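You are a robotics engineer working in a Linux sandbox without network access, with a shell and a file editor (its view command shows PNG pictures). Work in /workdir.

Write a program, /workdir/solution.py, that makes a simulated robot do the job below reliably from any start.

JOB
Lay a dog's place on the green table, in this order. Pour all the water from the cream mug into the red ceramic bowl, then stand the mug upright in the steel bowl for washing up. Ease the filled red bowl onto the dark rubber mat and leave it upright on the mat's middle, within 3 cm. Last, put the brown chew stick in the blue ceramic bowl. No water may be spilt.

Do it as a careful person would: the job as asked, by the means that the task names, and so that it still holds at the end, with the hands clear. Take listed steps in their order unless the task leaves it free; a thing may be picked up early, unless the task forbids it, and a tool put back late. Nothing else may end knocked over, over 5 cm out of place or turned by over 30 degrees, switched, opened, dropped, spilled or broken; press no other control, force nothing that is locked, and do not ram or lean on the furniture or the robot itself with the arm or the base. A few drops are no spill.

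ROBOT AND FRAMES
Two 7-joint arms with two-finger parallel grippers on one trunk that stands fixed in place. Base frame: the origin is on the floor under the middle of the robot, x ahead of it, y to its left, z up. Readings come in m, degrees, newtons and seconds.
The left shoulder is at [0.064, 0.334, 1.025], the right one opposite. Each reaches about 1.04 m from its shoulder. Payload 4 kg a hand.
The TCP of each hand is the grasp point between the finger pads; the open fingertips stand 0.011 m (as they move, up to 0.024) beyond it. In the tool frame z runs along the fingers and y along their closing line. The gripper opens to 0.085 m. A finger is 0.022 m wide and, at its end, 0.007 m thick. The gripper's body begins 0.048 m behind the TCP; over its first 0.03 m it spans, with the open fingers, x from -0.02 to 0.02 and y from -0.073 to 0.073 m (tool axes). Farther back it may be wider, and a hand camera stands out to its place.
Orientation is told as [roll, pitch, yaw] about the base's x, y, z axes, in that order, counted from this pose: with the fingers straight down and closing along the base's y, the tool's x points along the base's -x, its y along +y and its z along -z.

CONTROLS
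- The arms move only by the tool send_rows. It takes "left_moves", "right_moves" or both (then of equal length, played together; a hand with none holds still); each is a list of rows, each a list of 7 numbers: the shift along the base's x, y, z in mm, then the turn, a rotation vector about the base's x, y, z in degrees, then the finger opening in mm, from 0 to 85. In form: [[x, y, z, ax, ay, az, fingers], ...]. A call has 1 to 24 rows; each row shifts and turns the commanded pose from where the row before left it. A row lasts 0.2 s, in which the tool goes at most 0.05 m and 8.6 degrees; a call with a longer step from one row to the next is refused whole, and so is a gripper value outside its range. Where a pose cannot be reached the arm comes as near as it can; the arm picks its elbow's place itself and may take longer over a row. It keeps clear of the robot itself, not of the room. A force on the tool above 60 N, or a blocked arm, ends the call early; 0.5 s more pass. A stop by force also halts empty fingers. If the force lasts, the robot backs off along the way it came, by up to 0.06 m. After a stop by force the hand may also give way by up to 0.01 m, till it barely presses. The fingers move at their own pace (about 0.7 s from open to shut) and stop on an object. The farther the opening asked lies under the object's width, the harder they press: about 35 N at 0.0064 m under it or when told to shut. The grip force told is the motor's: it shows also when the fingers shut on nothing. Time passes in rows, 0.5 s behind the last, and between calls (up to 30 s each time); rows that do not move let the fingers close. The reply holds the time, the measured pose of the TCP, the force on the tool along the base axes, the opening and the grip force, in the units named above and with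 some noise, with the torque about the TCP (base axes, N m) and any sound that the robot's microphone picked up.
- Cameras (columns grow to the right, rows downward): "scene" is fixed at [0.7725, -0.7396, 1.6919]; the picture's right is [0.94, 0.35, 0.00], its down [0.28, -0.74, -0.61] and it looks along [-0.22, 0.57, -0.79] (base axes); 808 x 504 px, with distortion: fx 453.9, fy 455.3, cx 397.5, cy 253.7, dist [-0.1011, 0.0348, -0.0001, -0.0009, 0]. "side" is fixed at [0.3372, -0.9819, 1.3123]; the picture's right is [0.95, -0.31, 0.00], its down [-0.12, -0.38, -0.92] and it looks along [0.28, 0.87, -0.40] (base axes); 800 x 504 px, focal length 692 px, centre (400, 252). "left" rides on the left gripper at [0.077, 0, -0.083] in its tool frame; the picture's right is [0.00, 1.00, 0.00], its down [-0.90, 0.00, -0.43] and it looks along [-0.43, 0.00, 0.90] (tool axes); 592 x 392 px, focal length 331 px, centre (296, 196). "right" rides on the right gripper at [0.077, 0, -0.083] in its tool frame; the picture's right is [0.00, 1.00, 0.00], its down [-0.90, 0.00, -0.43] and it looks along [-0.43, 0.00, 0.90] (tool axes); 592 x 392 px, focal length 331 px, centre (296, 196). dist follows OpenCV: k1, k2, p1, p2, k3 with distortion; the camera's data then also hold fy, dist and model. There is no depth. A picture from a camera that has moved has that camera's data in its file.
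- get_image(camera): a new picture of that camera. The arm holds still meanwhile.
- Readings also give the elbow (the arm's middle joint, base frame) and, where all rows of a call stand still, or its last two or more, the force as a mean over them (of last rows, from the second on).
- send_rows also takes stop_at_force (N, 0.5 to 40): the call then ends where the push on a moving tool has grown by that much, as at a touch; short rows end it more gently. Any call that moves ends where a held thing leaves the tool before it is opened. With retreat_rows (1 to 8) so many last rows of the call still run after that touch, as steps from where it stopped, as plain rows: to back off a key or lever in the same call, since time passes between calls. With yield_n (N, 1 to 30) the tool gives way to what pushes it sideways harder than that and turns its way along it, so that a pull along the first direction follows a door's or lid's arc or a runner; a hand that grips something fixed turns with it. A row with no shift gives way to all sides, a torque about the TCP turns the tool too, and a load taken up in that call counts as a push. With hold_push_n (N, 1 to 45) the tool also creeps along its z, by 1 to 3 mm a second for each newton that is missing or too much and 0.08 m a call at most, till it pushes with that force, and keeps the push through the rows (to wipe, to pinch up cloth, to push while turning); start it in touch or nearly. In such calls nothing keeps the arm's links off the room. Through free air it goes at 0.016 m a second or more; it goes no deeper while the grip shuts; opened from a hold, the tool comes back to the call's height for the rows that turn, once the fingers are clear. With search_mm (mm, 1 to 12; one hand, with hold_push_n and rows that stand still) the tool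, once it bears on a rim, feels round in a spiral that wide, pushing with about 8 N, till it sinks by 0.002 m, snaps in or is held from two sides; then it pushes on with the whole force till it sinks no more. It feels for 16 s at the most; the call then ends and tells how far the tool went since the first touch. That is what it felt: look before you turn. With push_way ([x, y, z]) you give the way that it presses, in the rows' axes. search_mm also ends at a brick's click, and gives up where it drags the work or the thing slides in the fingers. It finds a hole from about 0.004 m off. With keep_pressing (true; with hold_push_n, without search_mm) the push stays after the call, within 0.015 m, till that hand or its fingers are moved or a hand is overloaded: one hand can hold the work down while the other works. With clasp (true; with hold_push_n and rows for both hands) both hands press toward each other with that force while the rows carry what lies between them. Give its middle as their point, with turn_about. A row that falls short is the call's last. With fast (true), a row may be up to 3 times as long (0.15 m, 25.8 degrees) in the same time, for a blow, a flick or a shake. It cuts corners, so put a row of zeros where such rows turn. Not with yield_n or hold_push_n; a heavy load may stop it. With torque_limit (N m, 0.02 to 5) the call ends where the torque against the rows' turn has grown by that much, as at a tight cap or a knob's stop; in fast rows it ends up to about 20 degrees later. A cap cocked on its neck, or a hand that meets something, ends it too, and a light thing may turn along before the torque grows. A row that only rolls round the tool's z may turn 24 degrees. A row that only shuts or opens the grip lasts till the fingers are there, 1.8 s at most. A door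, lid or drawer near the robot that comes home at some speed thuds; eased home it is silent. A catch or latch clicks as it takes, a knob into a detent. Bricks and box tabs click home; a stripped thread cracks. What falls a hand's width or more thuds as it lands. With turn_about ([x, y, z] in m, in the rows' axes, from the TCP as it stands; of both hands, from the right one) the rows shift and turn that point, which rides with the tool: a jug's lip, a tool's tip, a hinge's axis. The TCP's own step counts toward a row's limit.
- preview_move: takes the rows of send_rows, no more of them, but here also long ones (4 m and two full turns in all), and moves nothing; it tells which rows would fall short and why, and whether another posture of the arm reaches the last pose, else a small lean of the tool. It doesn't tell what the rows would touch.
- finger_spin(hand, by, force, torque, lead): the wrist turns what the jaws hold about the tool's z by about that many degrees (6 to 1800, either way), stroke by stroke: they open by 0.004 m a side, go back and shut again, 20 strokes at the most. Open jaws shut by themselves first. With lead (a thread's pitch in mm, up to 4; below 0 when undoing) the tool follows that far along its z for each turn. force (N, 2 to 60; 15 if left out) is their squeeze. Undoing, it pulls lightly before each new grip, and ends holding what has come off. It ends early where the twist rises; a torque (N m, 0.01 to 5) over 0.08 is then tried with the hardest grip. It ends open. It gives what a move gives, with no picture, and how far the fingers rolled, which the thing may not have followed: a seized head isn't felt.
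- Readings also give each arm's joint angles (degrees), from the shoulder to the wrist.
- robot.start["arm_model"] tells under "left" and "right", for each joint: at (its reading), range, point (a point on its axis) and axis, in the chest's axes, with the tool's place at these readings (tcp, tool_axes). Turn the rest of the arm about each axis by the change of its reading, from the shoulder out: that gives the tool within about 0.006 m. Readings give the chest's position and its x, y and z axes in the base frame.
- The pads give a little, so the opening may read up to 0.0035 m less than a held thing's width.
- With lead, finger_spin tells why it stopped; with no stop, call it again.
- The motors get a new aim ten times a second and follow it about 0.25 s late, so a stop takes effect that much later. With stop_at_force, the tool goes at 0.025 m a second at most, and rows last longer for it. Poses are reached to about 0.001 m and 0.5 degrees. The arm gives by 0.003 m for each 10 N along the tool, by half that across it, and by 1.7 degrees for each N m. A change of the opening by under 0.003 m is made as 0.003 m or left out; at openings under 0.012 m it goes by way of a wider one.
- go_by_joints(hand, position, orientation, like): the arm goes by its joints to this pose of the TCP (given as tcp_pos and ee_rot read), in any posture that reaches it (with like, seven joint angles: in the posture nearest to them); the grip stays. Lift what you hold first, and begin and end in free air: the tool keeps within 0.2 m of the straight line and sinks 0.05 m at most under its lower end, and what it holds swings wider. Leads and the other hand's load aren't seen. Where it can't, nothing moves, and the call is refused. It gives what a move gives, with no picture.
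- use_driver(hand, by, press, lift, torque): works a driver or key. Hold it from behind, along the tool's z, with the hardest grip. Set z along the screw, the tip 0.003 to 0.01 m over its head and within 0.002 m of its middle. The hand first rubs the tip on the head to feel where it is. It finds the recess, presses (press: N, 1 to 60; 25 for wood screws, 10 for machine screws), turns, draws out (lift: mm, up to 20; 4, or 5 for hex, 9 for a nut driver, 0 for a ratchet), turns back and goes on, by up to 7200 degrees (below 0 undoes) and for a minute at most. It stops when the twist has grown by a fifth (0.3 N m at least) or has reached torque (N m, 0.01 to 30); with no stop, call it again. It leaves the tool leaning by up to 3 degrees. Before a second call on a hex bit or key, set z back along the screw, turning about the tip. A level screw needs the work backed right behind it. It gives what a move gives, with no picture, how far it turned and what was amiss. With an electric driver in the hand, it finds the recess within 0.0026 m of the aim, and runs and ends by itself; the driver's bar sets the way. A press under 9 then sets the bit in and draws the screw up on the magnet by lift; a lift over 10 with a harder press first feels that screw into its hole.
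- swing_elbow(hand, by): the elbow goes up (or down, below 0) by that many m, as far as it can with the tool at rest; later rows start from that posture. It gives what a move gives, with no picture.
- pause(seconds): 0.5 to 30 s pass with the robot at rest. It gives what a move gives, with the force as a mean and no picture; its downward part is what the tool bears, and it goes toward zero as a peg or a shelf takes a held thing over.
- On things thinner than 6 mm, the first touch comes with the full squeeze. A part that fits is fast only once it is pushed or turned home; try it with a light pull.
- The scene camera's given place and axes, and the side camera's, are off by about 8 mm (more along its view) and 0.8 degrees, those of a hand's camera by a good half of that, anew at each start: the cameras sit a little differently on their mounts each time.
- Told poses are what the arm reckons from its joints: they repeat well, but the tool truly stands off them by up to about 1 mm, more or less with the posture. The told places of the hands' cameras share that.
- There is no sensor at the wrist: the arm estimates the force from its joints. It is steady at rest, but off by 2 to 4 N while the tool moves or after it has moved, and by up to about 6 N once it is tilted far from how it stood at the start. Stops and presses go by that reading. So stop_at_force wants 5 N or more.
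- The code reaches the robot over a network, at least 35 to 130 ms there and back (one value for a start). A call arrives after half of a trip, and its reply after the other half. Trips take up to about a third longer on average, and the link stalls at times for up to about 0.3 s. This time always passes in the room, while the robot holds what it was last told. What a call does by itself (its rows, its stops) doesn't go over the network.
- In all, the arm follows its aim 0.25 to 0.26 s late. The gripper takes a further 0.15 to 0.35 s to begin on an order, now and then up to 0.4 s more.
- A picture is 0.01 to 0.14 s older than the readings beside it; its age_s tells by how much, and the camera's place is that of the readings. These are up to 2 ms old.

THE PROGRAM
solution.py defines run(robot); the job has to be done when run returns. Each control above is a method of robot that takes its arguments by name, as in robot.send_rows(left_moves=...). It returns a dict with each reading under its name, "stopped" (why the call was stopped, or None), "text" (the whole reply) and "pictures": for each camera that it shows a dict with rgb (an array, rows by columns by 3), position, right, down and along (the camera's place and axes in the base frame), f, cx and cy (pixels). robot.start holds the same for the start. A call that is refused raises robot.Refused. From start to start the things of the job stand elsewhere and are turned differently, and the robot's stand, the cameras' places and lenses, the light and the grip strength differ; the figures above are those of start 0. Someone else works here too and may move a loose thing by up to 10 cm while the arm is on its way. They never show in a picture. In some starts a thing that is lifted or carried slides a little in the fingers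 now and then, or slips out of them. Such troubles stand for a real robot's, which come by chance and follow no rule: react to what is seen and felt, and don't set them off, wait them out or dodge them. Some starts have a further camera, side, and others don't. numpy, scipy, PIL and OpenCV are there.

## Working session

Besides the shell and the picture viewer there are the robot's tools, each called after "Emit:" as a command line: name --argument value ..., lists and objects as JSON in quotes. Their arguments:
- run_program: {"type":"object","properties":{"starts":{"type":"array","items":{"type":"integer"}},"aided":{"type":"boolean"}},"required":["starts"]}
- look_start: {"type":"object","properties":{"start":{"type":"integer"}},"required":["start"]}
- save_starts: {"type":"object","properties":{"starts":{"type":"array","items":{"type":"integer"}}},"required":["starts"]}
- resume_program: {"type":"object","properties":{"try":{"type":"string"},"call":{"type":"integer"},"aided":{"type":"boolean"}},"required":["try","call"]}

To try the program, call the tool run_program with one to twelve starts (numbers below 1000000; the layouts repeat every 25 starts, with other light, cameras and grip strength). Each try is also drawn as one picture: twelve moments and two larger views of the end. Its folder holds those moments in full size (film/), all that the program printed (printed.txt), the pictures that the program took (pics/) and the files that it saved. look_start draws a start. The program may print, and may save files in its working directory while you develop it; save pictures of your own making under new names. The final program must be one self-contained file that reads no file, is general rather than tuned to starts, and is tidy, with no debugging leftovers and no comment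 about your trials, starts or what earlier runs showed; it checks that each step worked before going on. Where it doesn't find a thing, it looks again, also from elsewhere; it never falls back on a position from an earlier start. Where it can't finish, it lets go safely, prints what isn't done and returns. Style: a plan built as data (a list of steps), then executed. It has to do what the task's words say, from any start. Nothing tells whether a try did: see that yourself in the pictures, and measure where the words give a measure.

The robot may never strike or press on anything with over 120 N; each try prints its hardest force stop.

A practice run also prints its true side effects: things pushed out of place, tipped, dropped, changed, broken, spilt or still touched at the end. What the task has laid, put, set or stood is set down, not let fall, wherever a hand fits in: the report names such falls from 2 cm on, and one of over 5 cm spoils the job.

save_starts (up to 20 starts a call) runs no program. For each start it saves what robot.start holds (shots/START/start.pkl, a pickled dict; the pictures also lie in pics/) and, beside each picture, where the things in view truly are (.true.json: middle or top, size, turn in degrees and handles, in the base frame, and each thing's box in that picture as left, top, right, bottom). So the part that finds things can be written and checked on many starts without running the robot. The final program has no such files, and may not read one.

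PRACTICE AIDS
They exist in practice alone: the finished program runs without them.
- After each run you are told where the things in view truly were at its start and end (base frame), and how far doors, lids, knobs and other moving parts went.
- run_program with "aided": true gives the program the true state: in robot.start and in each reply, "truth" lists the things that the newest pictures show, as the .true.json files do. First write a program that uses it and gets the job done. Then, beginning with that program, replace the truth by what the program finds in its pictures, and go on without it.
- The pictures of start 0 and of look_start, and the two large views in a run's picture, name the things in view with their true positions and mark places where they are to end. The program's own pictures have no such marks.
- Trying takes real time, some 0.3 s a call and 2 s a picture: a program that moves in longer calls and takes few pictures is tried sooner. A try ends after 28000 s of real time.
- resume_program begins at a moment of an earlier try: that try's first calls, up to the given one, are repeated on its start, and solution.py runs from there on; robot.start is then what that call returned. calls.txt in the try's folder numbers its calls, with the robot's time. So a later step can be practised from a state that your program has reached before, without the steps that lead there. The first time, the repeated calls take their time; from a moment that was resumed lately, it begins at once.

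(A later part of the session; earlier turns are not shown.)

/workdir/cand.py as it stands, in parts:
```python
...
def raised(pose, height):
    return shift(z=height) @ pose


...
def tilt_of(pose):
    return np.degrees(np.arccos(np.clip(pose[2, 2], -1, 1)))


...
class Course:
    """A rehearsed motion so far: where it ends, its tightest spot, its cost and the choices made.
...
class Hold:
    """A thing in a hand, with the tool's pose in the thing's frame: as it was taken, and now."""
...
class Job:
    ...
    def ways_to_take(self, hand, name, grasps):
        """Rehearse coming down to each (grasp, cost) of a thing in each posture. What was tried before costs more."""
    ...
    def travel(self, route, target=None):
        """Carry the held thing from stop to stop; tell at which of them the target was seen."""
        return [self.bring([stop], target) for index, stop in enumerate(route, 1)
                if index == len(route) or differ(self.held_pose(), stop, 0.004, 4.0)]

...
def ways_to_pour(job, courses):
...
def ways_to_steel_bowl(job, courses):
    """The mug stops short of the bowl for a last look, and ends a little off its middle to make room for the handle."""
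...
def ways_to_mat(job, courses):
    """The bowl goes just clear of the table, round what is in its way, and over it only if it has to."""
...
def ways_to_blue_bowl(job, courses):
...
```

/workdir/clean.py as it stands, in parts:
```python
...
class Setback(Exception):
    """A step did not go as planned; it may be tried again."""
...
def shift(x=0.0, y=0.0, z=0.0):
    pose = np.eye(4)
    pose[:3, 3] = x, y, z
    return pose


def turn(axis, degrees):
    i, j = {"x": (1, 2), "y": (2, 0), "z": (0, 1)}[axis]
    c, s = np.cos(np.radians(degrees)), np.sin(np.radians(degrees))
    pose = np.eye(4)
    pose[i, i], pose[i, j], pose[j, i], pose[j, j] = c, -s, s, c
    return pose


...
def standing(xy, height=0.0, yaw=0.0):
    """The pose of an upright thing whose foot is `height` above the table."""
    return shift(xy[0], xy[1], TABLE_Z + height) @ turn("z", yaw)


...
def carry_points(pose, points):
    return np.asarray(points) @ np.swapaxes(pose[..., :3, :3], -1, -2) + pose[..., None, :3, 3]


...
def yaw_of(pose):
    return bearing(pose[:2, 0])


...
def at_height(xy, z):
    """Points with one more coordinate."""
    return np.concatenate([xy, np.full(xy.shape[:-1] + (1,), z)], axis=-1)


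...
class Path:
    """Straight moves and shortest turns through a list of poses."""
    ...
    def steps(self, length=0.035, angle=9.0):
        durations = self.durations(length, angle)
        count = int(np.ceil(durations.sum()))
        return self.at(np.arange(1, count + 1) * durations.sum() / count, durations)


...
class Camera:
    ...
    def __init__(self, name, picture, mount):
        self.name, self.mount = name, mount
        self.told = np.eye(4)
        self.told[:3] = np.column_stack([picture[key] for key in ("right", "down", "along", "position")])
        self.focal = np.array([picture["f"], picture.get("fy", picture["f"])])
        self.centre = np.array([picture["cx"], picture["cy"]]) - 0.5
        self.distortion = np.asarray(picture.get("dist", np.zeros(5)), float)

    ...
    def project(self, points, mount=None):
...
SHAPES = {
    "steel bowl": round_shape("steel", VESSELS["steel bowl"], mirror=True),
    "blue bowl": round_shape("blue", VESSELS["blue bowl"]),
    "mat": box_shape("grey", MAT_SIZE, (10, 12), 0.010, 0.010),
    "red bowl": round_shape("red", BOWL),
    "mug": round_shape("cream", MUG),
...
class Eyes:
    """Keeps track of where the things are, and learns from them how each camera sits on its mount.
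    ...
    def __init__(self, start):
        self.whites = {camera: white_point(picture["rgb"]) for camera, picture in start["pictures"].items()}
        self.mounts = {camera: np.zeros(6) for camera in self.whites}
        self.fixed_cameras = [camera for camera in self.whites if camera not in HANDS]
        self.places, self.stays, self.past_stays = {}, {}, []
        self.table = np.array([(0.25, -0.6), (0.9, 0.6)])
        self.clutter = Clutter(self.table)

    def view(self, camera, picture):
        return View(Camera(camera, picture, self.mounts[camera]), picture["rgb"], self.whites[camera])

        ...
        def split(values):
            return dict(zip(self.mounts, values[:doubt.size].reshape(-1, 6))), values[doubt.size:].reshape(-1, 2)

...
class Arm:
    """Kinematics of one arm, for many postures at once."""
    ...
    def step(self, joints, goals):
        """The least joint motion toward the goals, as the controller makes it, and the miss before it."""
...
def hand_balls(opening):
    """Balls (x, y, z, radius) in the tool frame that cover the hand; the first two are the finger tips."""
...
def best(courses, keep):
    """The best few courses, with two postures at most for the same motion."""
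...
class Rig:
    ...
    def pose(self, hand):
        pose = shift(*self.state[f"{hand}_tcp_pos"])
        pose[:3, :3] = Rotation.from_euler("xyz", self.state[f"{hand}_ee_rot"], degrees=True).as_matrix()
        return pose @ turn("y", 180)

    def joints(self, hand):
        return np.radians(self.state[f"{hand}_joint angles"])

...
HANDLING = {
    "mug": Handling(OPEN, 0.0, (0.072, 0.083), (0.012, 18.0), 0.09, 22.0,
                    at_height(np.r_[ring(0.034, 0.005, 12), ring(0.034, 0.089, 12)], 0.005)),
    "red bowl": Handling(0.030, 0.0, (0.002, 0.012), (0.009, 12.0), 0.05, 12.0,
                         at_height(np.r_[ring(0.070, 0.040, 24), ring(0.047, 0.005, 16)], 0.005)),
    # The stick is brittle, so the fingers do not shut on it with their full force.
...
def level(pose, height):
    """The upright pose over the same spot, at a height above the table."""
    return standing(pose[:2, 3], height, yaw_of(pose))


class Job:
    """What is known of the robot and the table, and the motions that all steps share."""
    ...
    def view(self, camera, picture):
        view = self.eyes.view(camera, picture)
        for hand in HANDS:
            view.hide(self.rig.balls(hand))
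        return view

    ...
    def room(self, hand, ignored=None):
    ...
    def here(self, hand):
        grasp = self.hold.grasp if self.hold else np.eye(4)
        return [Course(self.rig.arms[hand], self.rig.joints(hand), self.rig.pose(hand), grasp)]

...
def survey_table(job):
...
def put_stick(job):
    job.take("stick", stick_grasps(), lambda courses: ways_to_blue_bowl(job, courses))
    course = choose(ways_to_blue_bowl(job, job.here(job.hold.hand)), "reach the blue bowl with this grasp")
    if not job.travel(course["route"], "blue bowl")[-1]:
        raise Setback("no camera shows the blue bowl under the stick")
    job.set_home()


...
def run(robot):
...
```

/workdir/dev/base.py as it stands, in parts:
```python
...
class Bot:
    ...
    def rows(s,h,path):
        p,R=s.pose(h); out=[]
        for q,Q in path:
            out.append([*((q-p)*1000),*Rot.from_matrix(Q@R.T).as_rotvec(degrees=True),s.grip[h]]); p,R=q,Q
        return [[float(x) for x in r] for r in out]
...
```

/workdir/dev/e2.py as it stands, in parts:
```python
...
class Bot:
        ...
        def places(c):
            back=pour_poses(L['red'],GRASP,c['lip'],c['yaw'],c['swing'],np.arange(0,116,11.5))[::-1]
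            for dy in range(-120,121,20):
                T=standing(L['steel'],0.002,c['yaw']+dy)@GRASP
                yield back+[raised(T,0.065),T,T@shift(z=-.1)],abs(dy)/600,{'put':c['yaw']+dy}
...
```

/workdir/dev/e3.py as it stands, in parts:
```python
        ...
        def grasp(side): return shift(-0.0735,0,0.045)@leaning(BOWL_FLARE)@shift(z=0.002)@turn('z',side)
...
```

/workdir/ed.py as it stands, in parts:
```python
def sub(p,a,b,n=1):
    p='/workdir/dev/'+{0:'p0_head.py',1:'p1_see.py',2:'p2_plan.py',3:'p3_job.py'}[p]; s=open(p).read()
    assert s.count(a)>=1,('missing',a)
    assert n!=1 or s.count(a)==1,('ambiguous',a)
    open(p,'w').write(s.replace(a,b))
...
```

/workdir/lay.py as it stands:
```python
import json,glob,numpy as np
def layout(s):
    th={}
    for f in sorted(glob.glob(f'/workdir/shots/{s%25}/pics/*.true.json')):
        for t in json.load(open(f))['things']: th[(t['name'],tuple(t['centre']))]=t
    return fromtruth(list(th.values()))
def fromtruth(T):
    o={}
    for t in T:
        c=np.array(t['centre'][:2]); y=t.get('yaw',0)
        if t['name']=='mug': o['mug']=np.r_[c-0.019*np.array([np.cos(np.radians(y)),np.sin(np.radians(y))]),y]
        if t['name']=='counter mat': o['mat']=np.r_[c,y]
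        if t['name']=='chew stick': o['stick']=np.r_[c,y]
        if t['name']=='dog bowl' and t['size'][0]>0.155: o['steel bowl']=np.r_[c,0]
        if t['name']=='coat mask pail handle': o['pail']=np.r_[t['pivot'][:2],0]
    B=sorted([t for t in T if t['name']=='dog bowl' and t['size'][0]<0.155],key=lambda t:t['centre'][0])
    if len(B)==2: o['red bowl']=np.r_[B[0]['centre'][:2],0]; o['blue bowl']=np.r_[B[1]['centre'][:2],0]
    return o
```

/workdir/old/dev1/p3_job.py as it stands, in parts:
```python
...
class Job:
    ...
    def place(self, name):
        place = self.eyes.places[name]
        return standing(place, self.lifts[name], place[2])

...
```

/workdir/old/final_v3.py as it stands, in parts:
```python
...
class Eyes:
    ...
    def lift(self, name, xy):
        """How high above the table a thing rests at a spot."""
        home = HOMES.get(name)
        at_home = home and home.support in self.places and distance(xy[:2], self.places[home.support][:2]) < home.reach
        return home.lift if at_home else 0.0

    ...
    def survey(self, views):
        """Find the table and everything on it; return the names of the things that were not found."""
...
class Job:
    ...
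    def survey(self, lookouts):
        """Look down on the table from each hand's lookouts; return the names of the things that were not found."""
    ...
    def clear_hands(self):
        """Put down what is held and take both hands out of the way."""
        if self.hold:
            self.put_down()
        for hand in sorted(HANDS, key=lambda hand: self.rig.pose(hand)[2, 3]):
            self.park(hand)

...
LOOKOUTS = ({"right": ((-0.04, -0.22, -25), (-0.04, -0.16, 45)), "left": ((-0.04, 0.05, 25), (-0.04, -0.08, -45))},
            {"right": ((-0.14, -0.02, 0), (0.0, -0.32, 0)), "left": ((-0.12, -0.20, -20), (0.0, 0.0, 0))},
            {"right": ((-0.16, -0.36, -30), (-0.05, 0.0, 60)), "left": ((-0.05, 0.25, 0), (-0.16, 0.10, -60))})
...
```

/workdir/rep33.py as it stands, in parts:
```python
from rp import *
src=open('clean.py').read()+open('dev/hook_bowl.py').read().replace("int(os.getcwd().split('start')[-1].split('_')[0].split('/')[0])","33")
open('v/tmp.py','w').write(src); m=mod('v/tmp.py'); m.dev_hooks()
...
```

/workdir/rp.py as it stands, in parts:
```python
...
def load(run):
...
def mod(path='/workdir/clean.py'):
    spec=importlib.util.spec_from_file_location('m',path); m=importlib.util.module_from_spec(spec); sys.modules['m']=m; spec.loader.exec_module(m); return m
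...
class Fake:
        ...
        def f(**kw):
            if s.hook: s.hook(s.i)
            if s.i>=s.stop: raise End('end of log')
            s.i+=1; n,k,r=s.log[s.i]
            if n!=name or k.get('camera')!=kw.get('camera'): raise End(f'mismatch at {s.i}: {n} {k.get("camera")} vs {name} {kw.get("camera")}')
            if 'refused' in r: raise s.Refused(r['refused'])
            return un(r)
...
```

```bash
cd /workdir && cat > d1.py <<'EOF'
from rp import *
m=mod(); L=load('35_40802'); f=Fake(L,stop=110)
fo=m.Eyes.follow; cur=[0]
def follow(e,name,view):
    p=e.places[name].copy()
    r=fo(e,name,view)
    if name=='mat' and f.i>95:
        s=e.stays[name][-1]
        print(f.i,view.camera.name,r,p.round(4),'->',e.places[name].round(4),'share %.2f spread %.4f'%(s.share,s.spread),s.place.round(4),len(e.stays[name]))
        if r and np.linalg.norm(p[:2]-e.places[name][:2])>0.008:
            im=view.rgb.copy(); im[view.clear<0.5]*=0.5
            for pl,c in ((p,(0,255,0)),(e.places[name],(255,0,0))):
                px=view.camera.project(m.carry_points(m.standing(pl,0,pl[2]),m.at_height(m.SHAPES['mat'].top,0.002)))
                for q in px: cv2.circle(im,(int(q[0]),int(q[1])),2,c,-1)
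            cv2.imwrite('v/b.png',cv2.resize(np.clip(im,0,255).astype(np.uint8)[...,::-1],None,fx=2,fy=2))
    return r
m.Eyes.follow=follow
try: m.run(f)
except End as e: print(e)
EOF
python3 d1.py; cat > d2.py <<'EOF'
from rp import *
m=mod(); L=load('35_41011'); f=Fake(L,stop=163)
ch=m.choose
def choose(cs,p):
    print(f.i,p,len(cs),[(round(c.ease,2),round(c.cost,2)) for c in m.best(cs,3)]); return ch(cs,p)
m.choose=choose
try: m.run(f)
except End as e: print(e)
for i in range(144,163):
    n,k,r=L[i]
    if n!='get_image': print(i,n,np.round(k.get('like',[])),r.get('right_joint angles'),r.get('right_tcp_pos'),r.get('right_ee_rot'),r.get('right_opening'))
print(L[0][2]['arm_model']['right']['range'])
EOF
python3 d2.py
```

```text
look over the table with the hands clear
pour the water into the red bowl
stand the mug in the steel bowl
look over the table with the hands clear
ease the red bowl onto the mat
97 left False [ 0.4029  0.0869 84.4673] -> [ 0.4029  0.0869 84.4673] share 0.27 spread 0.0052 [ 0.3826  0.1014 91.5541] 10
98 scene True [ 0.4029  0.0869 84.4673] -> [ 0.4029  0.0869 84.4673] share 0.27 spread 0.0050 [ 0.3826  0.0922 91.6087] 10
100 left False [ 0.4029  0.0869 84.4673] -> [ 0.4029  0.0869 84.4673] share 0.27 spread 0.0050 [ 0.3826  0.0922 91.6087] 10
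101 scene False [ 0.4029  0.0869 84.4673] -> [ 0.4029  0.0869 84.4673] share 0.27 spread 0.0050 [ 0.3826  0.0922 91.6087] 10
102 side True [ 0.4029  0.0869 84.4673] -> [ 0.403   0.0869 84.6398] share 0.61 spread 0.0011 [ 0.404   0.0878 84.6398] 10
104 left False [ 0.403   0.0869 84.6398] -> [ 0.403   0.0869 84.6398] share 0.61 spread 0.0011 [ 0.404   0.0878 84.6398] 10
105 scene False [ 0.403   0.0869 84.6398] -> [ 0.403   0.0869 84.6398] share 0.61 spread 0.0011 [ 0.404   0.0878 84.6398] 10
106 side True [ 0.403   0.0869 84.6398] -> [ 0.4029  0.0869 84.7963] share 0.64 spread 0.0009 [ 0.4014  0.0865 84.7963] 10
108 left False [ 0.4029  0.0869 84.7963] -> [ 0.4029  0.0869 84.7963] share 0.64 spread 0.0009 [ 0.4014  0.0865 84.7963] 10
109 scene True [ 0.4029  0.0869 84.7963] -> [3.83400e-01 7.96000e-02 9.14976e+01] share 0.32 spread 0.0030 [3.83400e-01 7.96000e-02 9.14976e+01] 1
  setback: the mat has been moved, perhaps by the red bowl
look over the table with the hands clear
end of log
look over the table with the hands clear
pour the water into the red bowl
28 pour with this grasp 15 [(np.float64(0.92), 0.12), (np.float64(0.92), 0.14), (np.float64(0.92), 0.15)]
stand the mug in the steel bowl
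43 reach the steel bowl with this grasp 8 [(np.float64(1.0), 0.03), (np.float64(1.0), 0.05), (np.float64(1.0), 0.07)]
look over the table with the hands clear
ease the red bowl onto the mat
83 reach the mat with this grasp 12 [(np.float64(1.0), 0.0), (np.float64(1.0), 0.07), (np.float64(1.0), 0.07)]
look over the table with the hands clear
put the stick in the blue bowl
159 reach the blue bowl with this grasp 4 [(np.float64(0.74), 0.03), (np.float64(0.74), 0.05), (np.float64(0.67), 0.07)]
end of log
144 go_by_joints [-23.  -6.  19.  81.  -5.  98.  41.] [-22.0, -6.0, 19.8, 80.7, -4.5, 97.6, 40.8] [0.301, -0.5185, 1.2201] [0.0, 9.8, 179.9] 0.0851
145 go_by_joints [-23.  57. -96.  54.  58. 100.  25.] [-23.2, 54.7, -91.3, 54.2, 53.7, 97.4, 26.4] [0.6327, -0.224, 1.0905] [0.0, 14.9, -114.9] 0.0851
146 send_rows [] [-16.3, 71.1, -83.8, 45.6, 63.7, 86.7, 34.5] [0.7388, -0.2245, 0.9228] [0.0, 14.9, -115.4] 0.0851
147 send_rows [] [-16.3, 71.1, -83.8, 45.6, 63.6, 86.7, 34.5] [0.7386, -0.2244, 0.9228] [-0.1, 14.9, -115.4] 0.0319
149 send_rows [] [-15.8, 73.3, -82.1, 47.1, 64.2, 83.3, 33.7] [0.7432, -0.2156, 0.8896] [-0.1, 14.8, -115.4] 0.0319
151 send_rows [] [-16.1, 74.9, -81.0, 49.1, 64.6, 80.3, 32.9] [0.745, -0.2101, 0.8658] [0.1, 15.2, -115.3] 0.0319
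153 send_rows [] [-15.7, 76.7, -81.3, 49.6, 66.3, 79.1, 32.2] [0.7468, -0.2043, 0.8472] [0.1, 15.3, -115.3] 0.0319
155 send_rows [] [-15.4, 78.2, -80.2, 49.7, 66.7, 77.3, 32.3] [0.75, -0.2014, 0.8266] [0.1, 15.3, -115.3] 0.0319
157 send_rows [] [-15.1, 78.0, -79.9, 49.5, 66.8, 77.5, 32.2] [0.75, -0.2013, 0.8269] [0.3, 14.8, -115.2] 0.0151
158 send_rows [] [-14.7, 76.6, -80.0, 48.3, 65.8, 78.9, 32.7] [0.7506, -0.2015, 0.844] [0.3, 14.8, -115.2] 0.0151
160 send_rows [] [-13.2, 73.7, -82.1, 43.8, 64.7, 84.2, 34.2] [0.7501, -0.2008, 0.8903] [-0.1, 14.7, -115.3] 0.0151
[[-175.0, 175.0], [-126.0, 126.0], [-175.0, 175.0], [2.0, 145.0], [-175.0, 175.0], [-117.0, 117.0], [-175.0, 175.0]]
```

View /workdir/v/b.png

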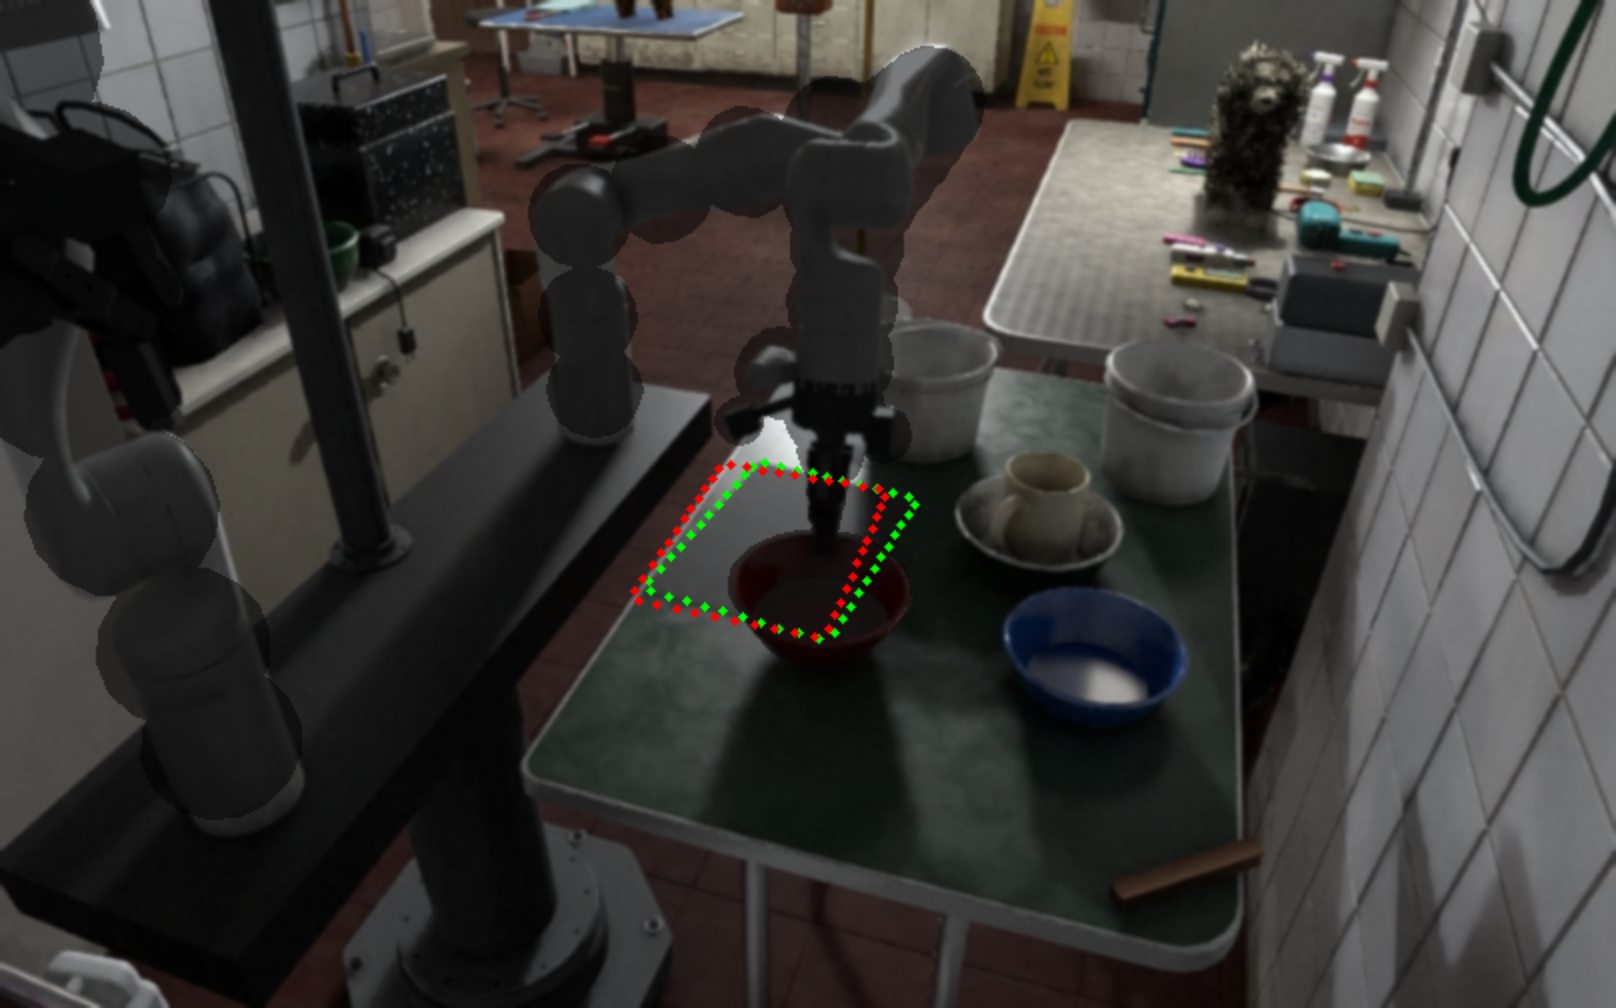

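Emit:
save_starts --starts '[41011]'

```text
shots/41011: start.pkl, pics/000_scene.true.json, pics/000_right.true.json, pics/000_left.true.json, pics/000_side.true.json
```

```bash
cd /workdir && cat > d3.py <<'EOF'
from rp2 import *
import io,contextlib
m=mod('clean.py')
class Sim(Fake):
    def __init__(s,*a):
        super().__init__(*a); s.st=dict(s.start); s.arms={h:m.Arm(s.start,h) for h in m.HANDS}; s.quiet=True
    def go_by_joints(s,hand,position,orientation,like):
        if not s.quiet: print('  gbj',hand,np.round(position,3),np.round(orientation),np.round(like))
        r={f'{hand}_tcp_pos':position,f'{hand}_ee_rot':orientation,f'{hand}_joint angles':like,'stopped':None}; s.st.update(r); return r
    def send_rows(s,stop_at_force=None,**k):
        (key,rows),=k.items(); h=key.split('_')[0]
        pose=job.rig.pose(h); q=job.rig.joints(h)[None]
        for r in rows:
            pose[:3,3]+=np.array(r[:3])/1000; pose[:3,:3]=m.Rotation.from_rotvec(r[3:6],degrees=True).as_matrix()@pose[:3,:3]
            for _ in range(4): q,_=s.arms[h].step(q,pose[None])
        ang=m.Rotation.from_matrix((pose@m.turn('y',180))[:3,:3]).as_euler('xyz',degrees=True)
        return {f'{h}_tcp_pos':pose[:3,3],f'{h}_ee_rot':ang,f'{h}_joint angles':np.degrees(q[0]),f'{h}_opening':max(rows[-1][6]/1000,0.0151),'stopped':None}
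    def get_image(s,camera):
        r=super().get_image(camera)
        if camera in m.HANDS and not s.quiet:
            tool=job.rig.pose(camera); print('   cam off',np.round(1000*(r['pictures'][camera]['position']-(tool@[0.077,0,-0.083,1])[:3])))
        return r
f=Sim('034','41011'); job=m.Job(f); allp=list(f.pics)
names=[p.split('_')[-1][:-4] for p in allp]
idx=[i for i in range(len(names)) if names[i:i+6]==['scene','side','right','right','left','left']]
ch=m.choose
def choose(cs,p):
    print(p,len(cs),[(round(c.ease,2),round(c.cost,2)) for c in m.best(cs,3)],np.degrees(job.rig.joints('right')).round(),'grasp change',m.Path([job.hold.first_grasp,job.hold.grasp]).shifts.round(4),np.degrees(m.Path([job.hold.first_grasp,job.hold.grasp]).turns).round(1)); raise m.Setback('x')
m.choose=choose
bs=m.best
def best(cs,keep):
    r=bs(cs,keep)
    if keep==8: print('  top',[(c.arm.hand[0],round(c.ease,2),round(c.cost,2),np.degrees(c['posture']).round().astype(int).tolist()) for c in r[:5]])
    return r
m.best=best
for n,i in enumerate(idx[:5]):
    f.pics=allp[i:]; f.quiet=True
    job.hold=None
    m.survey_table(job)
    if n>=2:
        f.quiet=False; print(n,job.eyes.places['stick'],job.eyes.table.ravel())
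        try: m.put_stick(job)
        except (m.Setback,AssertionError) as e: print('ended',e)
        job.hold=None
EOF
python3 d3.py
```

```text
2 [ 0.75145821 -0.19696336 64.73581642] [ 0.372 -0.263  0.933  0.578]
  top [('r', np.float64(0.74), 0.07, [-23, 57, -96, 54, 58, 100, 24]), ('r', np.float64(0.74), 0.09, [-23, 57, -96, 54, 58, 100, 24]), ('r', np.float64(0.73), 0.11, [-25, 49, -78, 55, 41, 92, 33]), ('r', np.float64(0.73), 0.11, [-15, 41, -54, 39, -157, -100, -136]), ('r', np.float64(0.71), 0.1, [-23, 57, -96, 54, 58, 100, 24])]
  gbj right [ 0.633 -0.225  1.09 ] [   0.   15. -115.] [-23.  57. -96.  54.  58. 100.  24.]
   cam off [-2. -0. -1.]
   cam off [-0. -0. -1.]
   cam off [-1. -1.  0.]
   cam off [-0.  0. -0.]
   cam off [-0. -0. -1.]
   cam off [-1. -1. -0.]
reach the blue bowl with this grasp 4 [(np.float64(0.74), 0.03), (np.float64(0.74), 0.05), (np.float64(0.71), 0.07)] [-15.  79. -86.  48.  71.  81.  31.] grasp change [[0. 0. 0.]] [[0. 0. 0.]]
ended x
3 [ 0.75214101 -0.19663092 64.50050512] [ 0.372 -0.263  0.933  0.578]
  top [('r', np.float64(0.74), 0.22, [27, 38, 54, 57, 135, -94, -101]), ('r', np.float64(0.74), 0.22, [24, 36, 46, 57, -40, 92, 76]), ('r', np.float64(0.74), 0.24, [24, 36, 46, 57, -40, 92, 76]), ('r', np.float64(0.74), 0.25, [24, 36, 46, 57, -40, 92, 76]), ('r', np.float64(0.74), 0.26, [30, 42, 67, 58, -54, 100, 85])]
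  gbj right [ 0.633 -0.225  1.09 ] [   0.   15. -115.] [  27.   38.   54.   57.  135.  -94. -101.]
   cam off [-0. -1. -0.]
   cam off [-0. -0. -1.]
   cam off [-1. -1. -1.]
   cam off [-0. -1. -0.]
   cam off [-1. -0. -1.]
   cam off [-1. -0. -1.]
reach the blue bowl with this grasp 0 [] [ 21.  64.  47.  51. 123. -76. -98.] grasp change [[0.0004 0.0001 0.0017]] [[0.  3.4 0.1]]
ended x
4 [ 0.75328755 -0.1962928  64.49771225] [ 0.367 -0.263  0.933  0.578]
  top [('r', np.float64(0.74), 0.37, [32, 42, 69, 58, -55, 100, 83]), ('r', np.float64(0.74), 0.37, [-23, 57, -97, 54, 59, 100, 24]), ('r', np.float64(0.74), 0.39, [32, 42, 69, 58, -55, 100, 83]), ('r', np.float64(0.74), 0.39, [-23, 57, -97, 54, 59, 100, 24]), ('r', np.float64(0.74), 0.4, [32, 42, 69, 58, -55, 100, 83])]
  gbj right [ 0.633 -0.224  1.09 ] [   0.   15. -116.] [ 32.  42.  69.  58. -55. 100.  83.]
   cam off [ 0. -1. -1.]
   cam off [-1. -1. -1.]
   cam off [-1. -0.  0.]
   cam off [ 0. -0. -1.]
   cam off [-0. -0. -1.]
   cam off [-0. -2. -1.]
reach the blue bowl with this grasp 5 [(np.float64(0.74), 0.03), (np.float64(0.74), 0.05), (np.float64(0.74), 0.07)] [ 24.  67.  60.  51. -69.  82.  85.] grasp change [[0. 0. 0.]] [[0. 0. 0.]]
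ended x
```

```bash
cd /workdir && python3 - <<'EOF'
s=open('d3.py').read()
s=s.replace("raise m.Setback('x')","dbg(); raise m.Setback('x')")
s=s.replace("bs=m.best","""def dbg():
    import inspect
    src=inspect.getsource(m.ease).replace('return np.min(measures, axis=0)','return np.array(measures)').replace('def ease','def ease2')
    exec(src,m.__dict__)
    c=job.here('right')[0]; room=job.room('right','stick'); H=m.HANDLING['stick']
    for turned in range(-90,91,15):
        route=[m.level(c.thing,m.OVER_BOWLS),m.standing(job.eyes.places['blue bowl'],m.OVER_BOWLS,m.yaw_of(c.thing)+turned)]
        goal=m.level(route[-1],0.016)@c.grasp
        out=[]; q=c.joints[None]; p=c.pose
        for poses,balls,load in ((np.array(route)@c.grasp,m.hand_balls(np.mean(H.widths)),H.balls),([goal,goal@m.shift(z=-0.1)],m.hand_balls(H.opening),None)):
            worst=(9,)
            for k,g in enumerate(m.Path([p,*poses]).steps()):
                q0=q
                for _ in range(3): q,miss=c.arm.step(q,g[None])
                ld=None if load is None else np.c_[m.carry_points(np.linalg.inv(c.grasp),load[:,:3]),load[:,3]][None]
                e=m.ease2(c.arm,room,q,balls,ld)[:,0]; e=np.r_[e,np.ones(9-len(e)),(32-np.degrees(np.abs(q-q0).max()))/14,1 if miss[0]<0.003 else -1]
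                if e.min()<worst[0]: worst=(round(float(e.min()),2),int(e.argmin()),k,np.degrees(q[0]).round().astype(int).tolist())
                if e.min()<0: break
            p=g; out.append(worst)
        print('   ',turned,out)
bs=m.best""").replace("if camera in m.HANDS and not s.quiet","if False").replace("idx[:5]","idx[:4]")
exec(s)
EOF
```

```text
2 [ 0.75145821 -0.19696336 64.73581642] [ 0.372 -0.263  0.933  0.578]
  top [('r', np.float64(0.74), 0.07, [-23, 57, -96, 54, 58, 100, 24]), ('r', np.float64(0.74), 0.09, [-23, 57, -96, 54, 58, 100, 24]), ('r', np.float64(0.73), 0.11, [-25, 49, -78, 55, 41, 92, 33]), ('r', np.float64(0.73), 0.11, [-15, 41, -54, 39, -157, -100, -136]), ('r', np.float64(0.71), 0.1, [-23, 57, -96, 54, 58, 100, 24])]
  gbj right [ 0.633 -0.225  1.09 ] [   0.   15. -115.] [-23.  57. -96.  54.  58. 100.  24.]
reach the blue bowl with this grasp 4 [(np.float64(0.74), 0.03), (np.float64(0.74), 0.05), (np.float64(0.71), 0.07)] [-15.  79. -86.  48.  71.  81.  31.] grasp change [[0. 0. 0.]] [[0. 0. 0.]]
    -90 [(-1.37, 1, 11, [33, 80, -66, -11, 79, 93, -47]), (-1.0, 10, 0, [29, 81, -66, -1, 79, 90, -53])]
    -75 [(-0.04, 1, 9, [24, 76, -69, 9, 77, 89, -42]), (0.43, 1, 0, [21, 78, -69, 16, 77, 86, -47])]
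    -60 [(0.71, 1, 7, [18, 75, -72, 21, 76, 85, -33]), (0.74, 4, 0, [16, 77, -72, 25, 77, 82, -35])]
    -45 [(0.74, 4, 0, [-14, 76, -87, 46, 70, 84, 32]), (0.74, 4, 0, [13, 77, -75, 28, 76, 81, -21])]
    -30 [(0.74, 4, 0, [-14, 76, -87, 46, 70, 84, 32]), (0.74, 4, 0, [11, 77, -78, 27, 74, 81, -3])]
    -15 [(0.44, 1, 6, [14, 77, -81, 17, 73, 86, 19]), (0.74, 4, 0, [12, 79, -81, 22, 73, 83, 16])]
    0 [(-1.0, 10, 6, [21, 78, -83, -2, 73, 91, 45]), (-0.83, 1, 0, [21, 81, -83, -2, 72, 89, 45])]
    15 [(-1.0, 10, 5, [17, 78, -85, -2, 72, 94, 59]), (-1.0, 10, 0, [18, 80, -85, 0, 72, 91, 59])]
    30 [(-0.56, 1, 4, [13, 78, -86, 2, 71, 96, 67]), (-1.3, 1, 0, [20, 80, -85, -10, 72, 97, 75])]
    45 [(-1.52, 1, 4, [19, 79, -85, -13, 72, 100, 84]), (-1.0, 10, 0, [11, 79, -88, 10, 71, 96, 76])]
    60 [(-1.38, 1, 4, [17, 78, -86, -11, 72, 102, 88]), (-1.0, 10, 0, [9, 79, -88, 12, 70, 97, 82])]
    75 [(-1.0, 10, 4, [11, 78, -86, -1, 71, 100, 83]), (-1.0, 10, 0, [9, 79, -88, 8, 72, 98, 85])]
    90 [(-0.36, 1, 4, [8, 78, -87, 5, 71, 99, 80]), (-1.48, 1, 0, [16, 79, -86, -12, 73, 103, 96])]
ended x
3 [ 0.75214101 -0.19663092 64.50050512] [ 0.372 -0.263  0.933  0.578]
  top [('r', np.float64(0.74), 0.22, [27, 38, 54, 57, 135, -94, -101]), ('r', np.float64(0.74), 0.22, [24, 36, 46, 57, -40, 92, 76]), ('r', np.float64(0.74), 0.24, [24, 36, 46, 57, -40, 92, 76]), ('r', np.float64(0.74), 0.25, [24, 36, 46, 57, -40, 92, 76]), ('r', np.float64(0.74), 0.26, [30, 42, 67, 58, -54, 100, 85])]
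  gbj right [ 0.633 -0.225  1.09 ] [   0.   15. -115.] [  27.   38.   54.   57.  135.  -94. -101.]
reach the blue bowl with this grasp 0 [] [ 21.  64.  47.  51. 123. -76. -98.] grasp change [[0.0004 0.0001 0.0017]] [[0.  3.4 0.1]]
    -90 [(-0.17, 1, 7, [33, 68, 61, 34, 125, -82, -176]), (-1.01, 1, 0, [34, 70, 62, 29, 125, -83, -188])]
    -75 [(-0.65, 1, 7, [33, 70, 61, 26, 125, -85, -183]), (-1.59, 1, 0, [32, 73, 62, 19, 125, -86, -197])]
    -60 [(-0.52, 1, 7, [31, 71, 59, 21, 125, -86, -181]), (-0.99, 1, 0, [31, 74, 60, 18, 125, -85, -188])]
    -45 [(-0.57, 1, 6, [27, 74, 57, 6, 124, -91, -182]), (-0.3, 1, 0, [30, 74, 57, 15, 125, -86, -177])]
    -30 [(-0.43, 1, 6, [24, 75, 54, 4, 124, -91, -167]), (0.16, 1, 0, [27, 75, 54, 12, 124, -87, -163])]
    -15 [(-1.0, 10, 6, [23, 75, 51, 4, 124, -92, -151]), (-0.56, 1, 0, [22, 78, 51, 2, 123, -91, -152])]
    0 [(-0.6, 1, 5, [18, 76, 48, 1, 124, -95, -134]), (-1.0, 10, 0, [20, 78, 48, 1, 123, -93, -135])]
    15 [(-0.12, 1, 4, [18, 73, 47, 8, 125, -95, -119]), (-1.0, 10, 0, [16, 78, 46, -1, 124, -96, -123])]
    30 [(-1.0, 10, 4, [16, 74, 45, 6, 125, -97, -111]), (-1.62, 1, 0, [12, 82, 45, -14, 122, -102, -117])]
    45 [(-0.11, 1, 3, [15, 73, 45, 8, 125, -98, -106]), (-1.38, 1, 0, [11, 81, 44, -11, 123, -103, -109])]
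    60 [(-1.0, 10, 4, [14, 75, 44, 5, 125, -100, -100]), (-1.82, 1, 0, [9, 82, 43, -17, 122, -106, -104])]
    75 [(-1.0, 10, 4, [13, 75, 44, 4, 125, -100, -96]), (-1.79, 1, 0, [8, 82, 43, -17, 122, -107, -99])]
    90 [(-0.59, 1, 4, [11, 76, 43, 1, 125, -102, -98]), (-1.39, 1, 0, [8, 80, 43, -11, 124, -106, -96])]
ended x
```

Emit:
save_starts --starts '[40020,40108,40210,40313,40414,40519,40621,40700,40802,40906,41122]'

```text
shots/40020: start.pkl, pics/000_scene.true.json, pics/000_right.true.json, pics/000_left.true.json, pics/000_side.true.json
shots/40108: start.pkl, pics/000_scene.true.json, pics/000_right.true.json, pics/000_left.true.json, pics/000_side.true.json
shots/40210: start.pkl, pics/000_scene.true.json, pics/000_right.true.json, pics/000_left.true.json, pics/000_side.true.json
shots/40313: start.pkl, pics/000_scene.true.json, pics/000_right.true.json, pics/000_left.true.json, pics/000_side.true.json
shots/40414: start.pkl, pics/000_scene.true.json, pics/000_right.true.json, pics/000_left.true.json, pics/000_side.true.json
shots/40519: start.pkl, pics/000_scene.true.json, pics/000_right.true.json, pics/000_left.true.json, pics/000_side.true.json
shots/40621: start.pkl, pics/000_scene.true.json, pics/000_right.true.json, pics/000_left.true.json, pics/000_side.true.json
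shots/40700: start.pkl, pics/000_scene.true.json, pics/000_right.true.json, pics/000_left.true.json, pics/000_side.true.json
shots/40802: start.pkl, pics/000_scene.true.json, pics/000_right.true.json, pics/000_left.true.json, pics/000_side.true.json
shots/40906: start.pkl, pics/000_scene.true.json, pics/000_right.true.json, pics/000_left.true.json, pics/000_side.true.json
shots/41122: start.pkl, pics/000_scene.true.json, pics/000_right.true.json, pics/000_left.true.json, pics/000_side.true.json
```

```bash
cd /workdir && cat > cache.py <<'EOF'
from rp2 import *
import io,contextlib,copy
m=mod('old/final_v3.py'); out=[]
for d in sorted(glob.glob(sys.argv[1])):
    run,start=d[5:8],d.split('start')[-1]
    f=Fake(run,start); names=[p.split('_')[-1][:-4] for p in f.pics]; allp=list(f.pics); job=m.Job(f)
    for i in [i for i in range(len(names)) if names[i:i+6]==['scene','side','right','right','left','left']][:-1]:
        f.pics=allp[i:i+6]
        with contextlib.redirect_stdout(io.StringIO()):
            job.clear_hands(); job.survey(m.LOOKOUTS[0])
        e=job.eyes; todo=[n for n in m.HOMES if n in e.places and not e.lift(n,e.places[n])]
        if todo: out.append(dict(start=start,name=todo[0],places=copy.deepcopy(e.places),table=e.table.copy(),corner=e.clutter.corner,gaps=e.clutter.gaps))
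pickle.dump(out,open(sys.argv[2],'wb')); print(len(out))
EOF
export OMP_NUM_THREADS=1; (python3 cache.py 'runs/02[36]_*' /tmp/c1.pkl & (python3 cache.py 'runs/029_*' /tmp/c2.pkl; python3 cache.py 'runs/034_*' /tmp/c3.pkl); wait)
```

```text
43
59
43
```

```bash
cd /workdir && python3 - <<'EOF'
from ed import sub
sub(2,'''    travel[:, 3] = np.minimum(travel[:, 3], np.degrees(joints[:, 3]) - 8)
''','')
sub(2,'''        (travel.min(axis=1) - 2) / 15,
''','''        (travel.min(axis=1) - 2) / 15,
        (np.degrees(joints[:, 3]) - 10) / 32,
''')
sub(2,'1 is roomy, 0 is at a joint\'s end or touching something.','1 is roomy, 0 is at a joint\'s end, stretched out or touching something.')
EOF
cat dev/p0_head.py dev/p1_see.py dev/p2_plan.py dev/p3_job.py > cand.py
cat > rob.py <<'EOF'
from rp2 import *
import io,contextlib
m=mod(sys.argv[1]); C=sum((pickle.load(open(f'/tmp/c{i}.pkl','rb')) for i in (1,2,3)),[])
f=Fake('034','41011'); job=m.Job(f)
with contextlib.redirect_stdout(io.StringIO()): job.clear_hands()
parked=dict(job.rig.state); res=[]
for c in C:
    e=job.eyes; e.places=c['places']; e.table=c['table']; e.clutter.corner=c['corner']; e.clutter.gaps=c['gaps']; n=c['name']; job.hold=None
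    if len(sys.argv)>3 and n not in sys.argv[3]: continue
    gr,on={'mug':(m.mug_grasps,lambda c:m.ways_to_steel_bowl(job,m.ways_to_pour(job,c))),'red bowl':(m.bowl_grasps,lambda c:m.ways_to_mat(job,c)),'stick':(m.stick_grasps,lambda c:m.ways_to_blue_bowl(job,c))}[n]
    ex=m.extend
    def tag(cs):
        return [m.replace(x,choices={**x.choices,'q':x.joints}) for x in cs]
    cs=[x for h in m.HANDS for x in on(tag(m.best(job.ways_to_take(h,n,gr()),40)))]
    if not cs: print(c['start'],n,'NONE',flush=True); continue
    b=m.best(cs,1)[0]; tool=m.raised(e.pose(n)@b.grasp,m.JUST_CLEAR); q=b['q'][None]
    for _ in range(5): q,_=b.arm.step(q,tool[None])
    ok=[]
    for p in (-4,4):
        g=b.grasp@m.turn('y',p); job.hold=m.Hold(n,b.arm.hand,b.grasp,g)
        r=on([m.Course(b.arm,q[0],tool,g)]); ok.append(round(float(m.best(r,1)[0].ease),2) if r else 0)
    lean=180-m.tilt_of(b.grasp)
    print(c['start'],n,b.arm.hand,'ease %.2f cost %.2f lean %.0f'%(b.ease,b.cost,lean),ok,flush=True); res.append((n,ok))
EOF
export OMP_NUM_THREADS=1; (timeout 570 python3 rob.py old/final_v3.py x stick > /tmp/r_old.txt 2>&1 & timeout 570 python3 rob.py cand.py x stick > /tmp/r_new.txt 2>&1; wait); paste /tmp/r_old.txt <(cut -d' ' -f3- /tmp/r_new.txt) | column -t -s$'\t'
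```

```text
bash: column: command not found
```

```bash
cd /workdir && paste /tmp/r_old.txt <(cut -d' ' -f3- /tmp/r_new.txt) | expand -t 62; export OMP_NUM_THREADS=1; (timeout 570 python3 rob.py old/final_v3.py x 'mug red bowl' > /tmp/r_old2.txt 2>&1 & timeout 570 python3 rob.py cand.py x 'mug red bowl' > /tmp/r_new2.txt 2>&1; wait); paste /tmp/r_old2.txt /tmp/r_new2.txt | awk -F'\t' '$1!=$2' | expand -t 66; wc -l /tmp/r_*2.txt; grep -c "\[0,\| 0\]" /tmp/r_*.txt
```

```text
20 stick right ease 0.79 cost 0.07 lean 30 [0.79, 0.79]       right ease 0.79 cost 0.07 lean 30 [0.79, 0.79]
20 stick right ease 0.79 cost 0.07 lean 30 [0.79, 0.79]       right ease 0.79 cost 0.07 lean 30 [0.79, 0.79]
21 stick right ease 0.94 cost 0.07 lean 30 [1.0, 1.0]         right ease 0.93 cost 0.07 lean 30 [1.0, 1.0]
22 stick right ease 1.00 cost 0.11 lean 30 [1.0, 1.0]         right ease 1.00 cost 0.11 lean 30 [1.0, 1.0]
23 stick right ease 1.00 cost 0.28 lean 31 [1.0, 1.0]         right ease 0.83 cost 0.33 lean 31 [0.67, 0.94]
24 stick right ease 1.00 cost 0.09 lean 30 [1.0, 1.0]         right ease 1.00 cost 0.10 lean 42 [1.0, 0.91]
10013 stick right ease 1.00 cost 0.44 lean 22 [1.0, 1.0]      right ease 1.00 cost 0.44 lean 22 [1.0, 1.0]
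11014 stick left ease 0.83 cost 0.44 lean 22 [0.07, 1.0]      left ease 0.73 cost 0.48 lean 34 [0.82, 0.65]
11014 stick right ease 0.72 cost 0.10 lean 42 [0.74, 0.74]    right ease 0.72 cost 0.10 lean 42 [0.68, 0.74]
12016 stick right ease 0.71 cost 0.36 lean 17 [0.39, 0.72]    right ease 0.74 cost 0.49 lean 22 [0.66, 0.74]
13019 stick right ease 0.61 cost 0.14 lean 30 [0.04, 0.51]    right ease 0.64 cost 0.28 lean 31 [0.44, 0.74]
2000 stick right ease 1.00 cost 0.28 lean 31 [0.59, 1.0]      right ease 0.56 cost 0.10 lean 42 [0.59, 0.87]
3002 stick right ease 0.42 cost 0.14 lean 30 [0.31, 0.51]     right ease 0.42 cost 0.14 lean 30 [0.31, 0.51]
3002 stick right ease 0.79 cost 0.07 lean 30 [0.79, 0.79]     right ease 0.79 cost 0.07 lean 30 [0.79, 0.79]
4004 stick right ease 0.74 cost 0.33 lean 17 [0, 0.74]        right ease 0.64 cost 0.44 lean 22 [0.37, 0.74]
5005 stick right ease 0.74 cost 0.09 lean 30 [0.15, 0.74]     right ease 0.64 cost 0.09 lean 30 [0.07, 0.74]
6007 stick right ease 1.00 cost 0.07 lean 30 [1.0, 1.0]       right ease 1.00 cost 0.07 lean 30 [0.93, 1.0]
7008 stick left ease 1.00 cost 0.09 lean 30 [1.0, 1.0]        left ease 1.00 cost 0.09 lean 30 [0.89, 1.0]
8010 stick right ease 0.73 cost 0.53 lean 34 [0.74, 0.65]     right ease 0.47 cost 0.53 lean 34 [0.5, 0.51]
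8010 stick left ease 1.00 cost 0.31 lean 31 [1.0, 1.0]        left ease 0.88 cost 0.31 lean 31 [0.53, 1.0]
9011 stick right ease 0.74 cost 0.07 lean 15 [0, 0.74]        right ease 0.74 cost 0.13 lean 15 [0.49, 0.74]
20011 stick right ease 0.74 cost 0.07 lean 15 [0, 0.74]       right ease 0.74 cost 0.13 lean 15 [0.47, 0.74]
20101 stick right ease 0.72 cost 0.44 lean 22 [0.26, 0.74]    right ease 0.53 cost 0.44 lean 22 [0.14, 0.74]
20203 stick right ease 1.00 cost 0.28 lean 31 [1.0, 1.0]      right ease 1.00 cost 0.28 lean 31 [1.0, 1.0]
20306 stick right ease 1.00 cost 0.28 lean 31 [1.0, 1.0]      right ease 0.83 cost 0.28 lean 31 [0.57, 1.0]
20306 stick right ease 1.00 cost 0.09 lean 30 [0.87, 1.0]     right ease 0.85 cost 0.11 lean 30 [0.45, 1.0]
20409 stick right ease 0.74 cost 0.07 lean 30 [0.74, 0.74]    right ease 0.74 cost 0.07 lean 30 [0.74, 0.74]
20512 stick right ease 0.74 cost 0.40 lean 16 [0.74, 0.74]    right ease 0.74 cost 0.40 lean 16 [0.74, 0.74]
20615 stick right ease 0.89 cost 0.24 lean 17 [1.0, 1.0]      right ease 1.00 cost 0.44 lean 22 [1.0, 1.0]
20717 stick right ease 0.74 cost 0.09 lean 30 [0.74, 0.74]    right ease 0.64 cost 0.12 lean 42 [0.74, 0.74]
20818 stick right ease 1.00 cost 0.31 lean 31 [1.0, 1.0]      right ease 1.00 cost 0.31 lean 31 [1.0, 1.0]
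20920 stick right ease 0.79 cost 0.07 lean 30 [0.79, 0.79]    right ease 0.79 cost 0.07 lean 30 [0.79, 0.79]
21022 stick right ease 1.00 cost 0.11 lean 30 [1.0, 1.0]      right ease 1.00 cost 0.11 lean 30 [1.0, 1.0]
21124 stick right ease 1.00 cost 0.07 lean 30 [1.0, 1.0]      right ease 1.00 cost 0.09 lean 30 [0.98, 1.0]
40020 stick right ease 0.79 cost 0.07 lean 30 [0.79, 0.79]    right ease 0.79 cost 0.07 lean 30 [0.79, 0.79]
40108 stick left ease 1.00 cost 0.09 lean 30 [1.0, 1.0]       left ease 1.00 cost 0.09 lean 30 [0.89, 1.0]
40210 stick right ease 0.73 cost 0.53 lean 34 [0.54, 0.65]    right ease 0.41 cost 0.53 lean 34 [0.43, 0.45]
40313 stick right ease 1.00 cost 0.44 lean 22 [1.0, 1.0]      right ease 1.00 cost 0.44 lean 22 [1.0, 1.0]
40313 stick right ease 1.00 cost 0.07 lean 15 [0.93, 1.0]     right ease 1.00 cost 0.07 lean 15 [0.93, 1.0]
40414 stick left ease 0.73 cost 0.48 lean 34 [0.82, 0.65]     left ease 0.73 cost 0.48 lean 34 [0.82, 0.65]
40414 stick right ease 0.66 cost 0.10 lean 42 [0.74, 0.74]    right ease 0.66 cost 0.10 lean 42 [0.59, 0.74]
40519 stick right ease 0.63 cost 0.14 lean 30 [0, 0.51]       right ease 0.67 cost 0.31 lean 31 [0.41, 0.74]
40621 stick right ease 0.94 cost 0.07 lean 30 [1.0, 1.0]      right ease 0.94 cost 0.09 lean 30 [1.0, 1.0]
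40621 stick right ease 1.00 cost 0.07 lean 15 [0.8, 1.0]      right ease 1.00 cost 0.09 lean 30 [1.0, 1.0]
40700 stick right ease 1.00 cost 0.28 lean 31 [0.79, 1.0]     right ease 0.56 cost 0.10 lean 42 [0.65, 0.91]
40802 stick right ease 0.79 cost 0.28 lean 31 [0.7, 0.79]     right ease 0.79 cost 0.28 lean 31 [0.7, 0.79]
40906 stick right ease 1.00 cost 0.10 lean 42 [1.0, 0.91]     right ease 1.00 cost 0.10 lean 42 [0.93, 0.91]
41011 stick right ease 0.74 cost 0.07 lean 15 [0, 0.74]       right ease 0.73 cost 0.13 lean 15 [0.4, 0.74]
41011 stick right ease 0.74 cost 0.07 lean 15 [0, 0.74]       right ease 0.74 cost 0.13 lean 15 [0.4, 0.74]
41011 stick right ease 0.74 cost 0.07 lean 15 [0, 0.74]       right ease 0.74 cost 0.13 lean 15 [0.49, 0.74]
41122 stick right ease 1.00 cost 0.11 lean 30 [1.0, 1.0]      right ease 1.00 cost 0.11 lean 30 [1.0, 1.0]
21 mug left ease 0.89 cost 0.06 lean 45 [0.67, 1.0]               21 mug left ease 0.89 cost 0.10 lean 45 [0.67, 1.0]
23 mug left ease 0.89 cost 0.04 lean 45 [0.67, 1.0]               23 mug left ease 0.89 cost 0.08 lean 45 [0.67, 1.0]
12016 mug left ease 0.89 cost 0.09 lean 45 [0.67, 1.0]            12016 mug left ease 0.89 cost 0.11 lean 45 [0.67, 1.0]
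3002 mug left ease 0.89 cost 0.24 lean 45 [0.67, 1.0]             3002 mug left ease 0.81 cost 0.24 lean 45 [0.67, 0.66]
7008 mug left ease 0.89 cost 0.10 lean 45 [0.67, 1.0]             7008 mug left ease 0.89 cost 0.16 lean 45 [0.53, 1.0]
7008 red bowl left ease 1.00 cost 0.00 lean 16 [1.0, 1.0]         7008 red bowl left ease 0.95 cost 0.00 lean 16 [1.0, 1.0]
9011 mug left ease 0.82 cost 0.06 lean 45 [0.67, 1.0]             9011 mug left ease 0.81 cost 0.06 lean 45 [0.6, 1.0]
20615 mug left ease 0.89 cost 0.08 lean 45 [0.67, 1.0]            20615 mug left ease 0.89 cost 0.04 lean 45 [0.67, 1.0]
20717 mug left ease 0.89 cost 0.03 lean 45 [0.67, 1.0]            20717 mug left ease 0.89 cost 0.04 lean 45 [0.67, 1.0]
21124 mug left ease 0.89 cost 0.01 lean 45 [0.67, 1.0]            21124 mug left ease 0.89 cost 0.01 lean 45 [0.57, 1.0]
40108 red bowl left ease 1.00 cost 0.00 lean 16 [1.0, 1.0]        40108 red bowl left ease 0.95 cost 0.00 lean 16 [1.0, 1.0]
40621 mug left ease 0.89 cost 0.06 lean 45 [0.67, 1.0]            40621 mug left ease 0.89 cost 0.10 lean 45 [0.67, 1.0]
40802 mug left ease 0.89 cost 0.24 lean 45 [0.66, 1.0]            40802 mug left ease 0.78 cost 0.17 lean 45 [0.67, 0.67]
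41011 mug left ease 0.88 cost 0.06 lean 45 [0.67, 1.0]            41011 mug left ease 0.82 cost 0.06 lean 45 [0.67, 1.0]
   94 /tmp/r_new2.txt
   94 /tmp/r_old2.txt
  188 total
/tmp/r_new.txt:0
/tmp/r_new2.txt:3
/tmp/r_old.txt:7
/tmp/r_old2.txt:3
```

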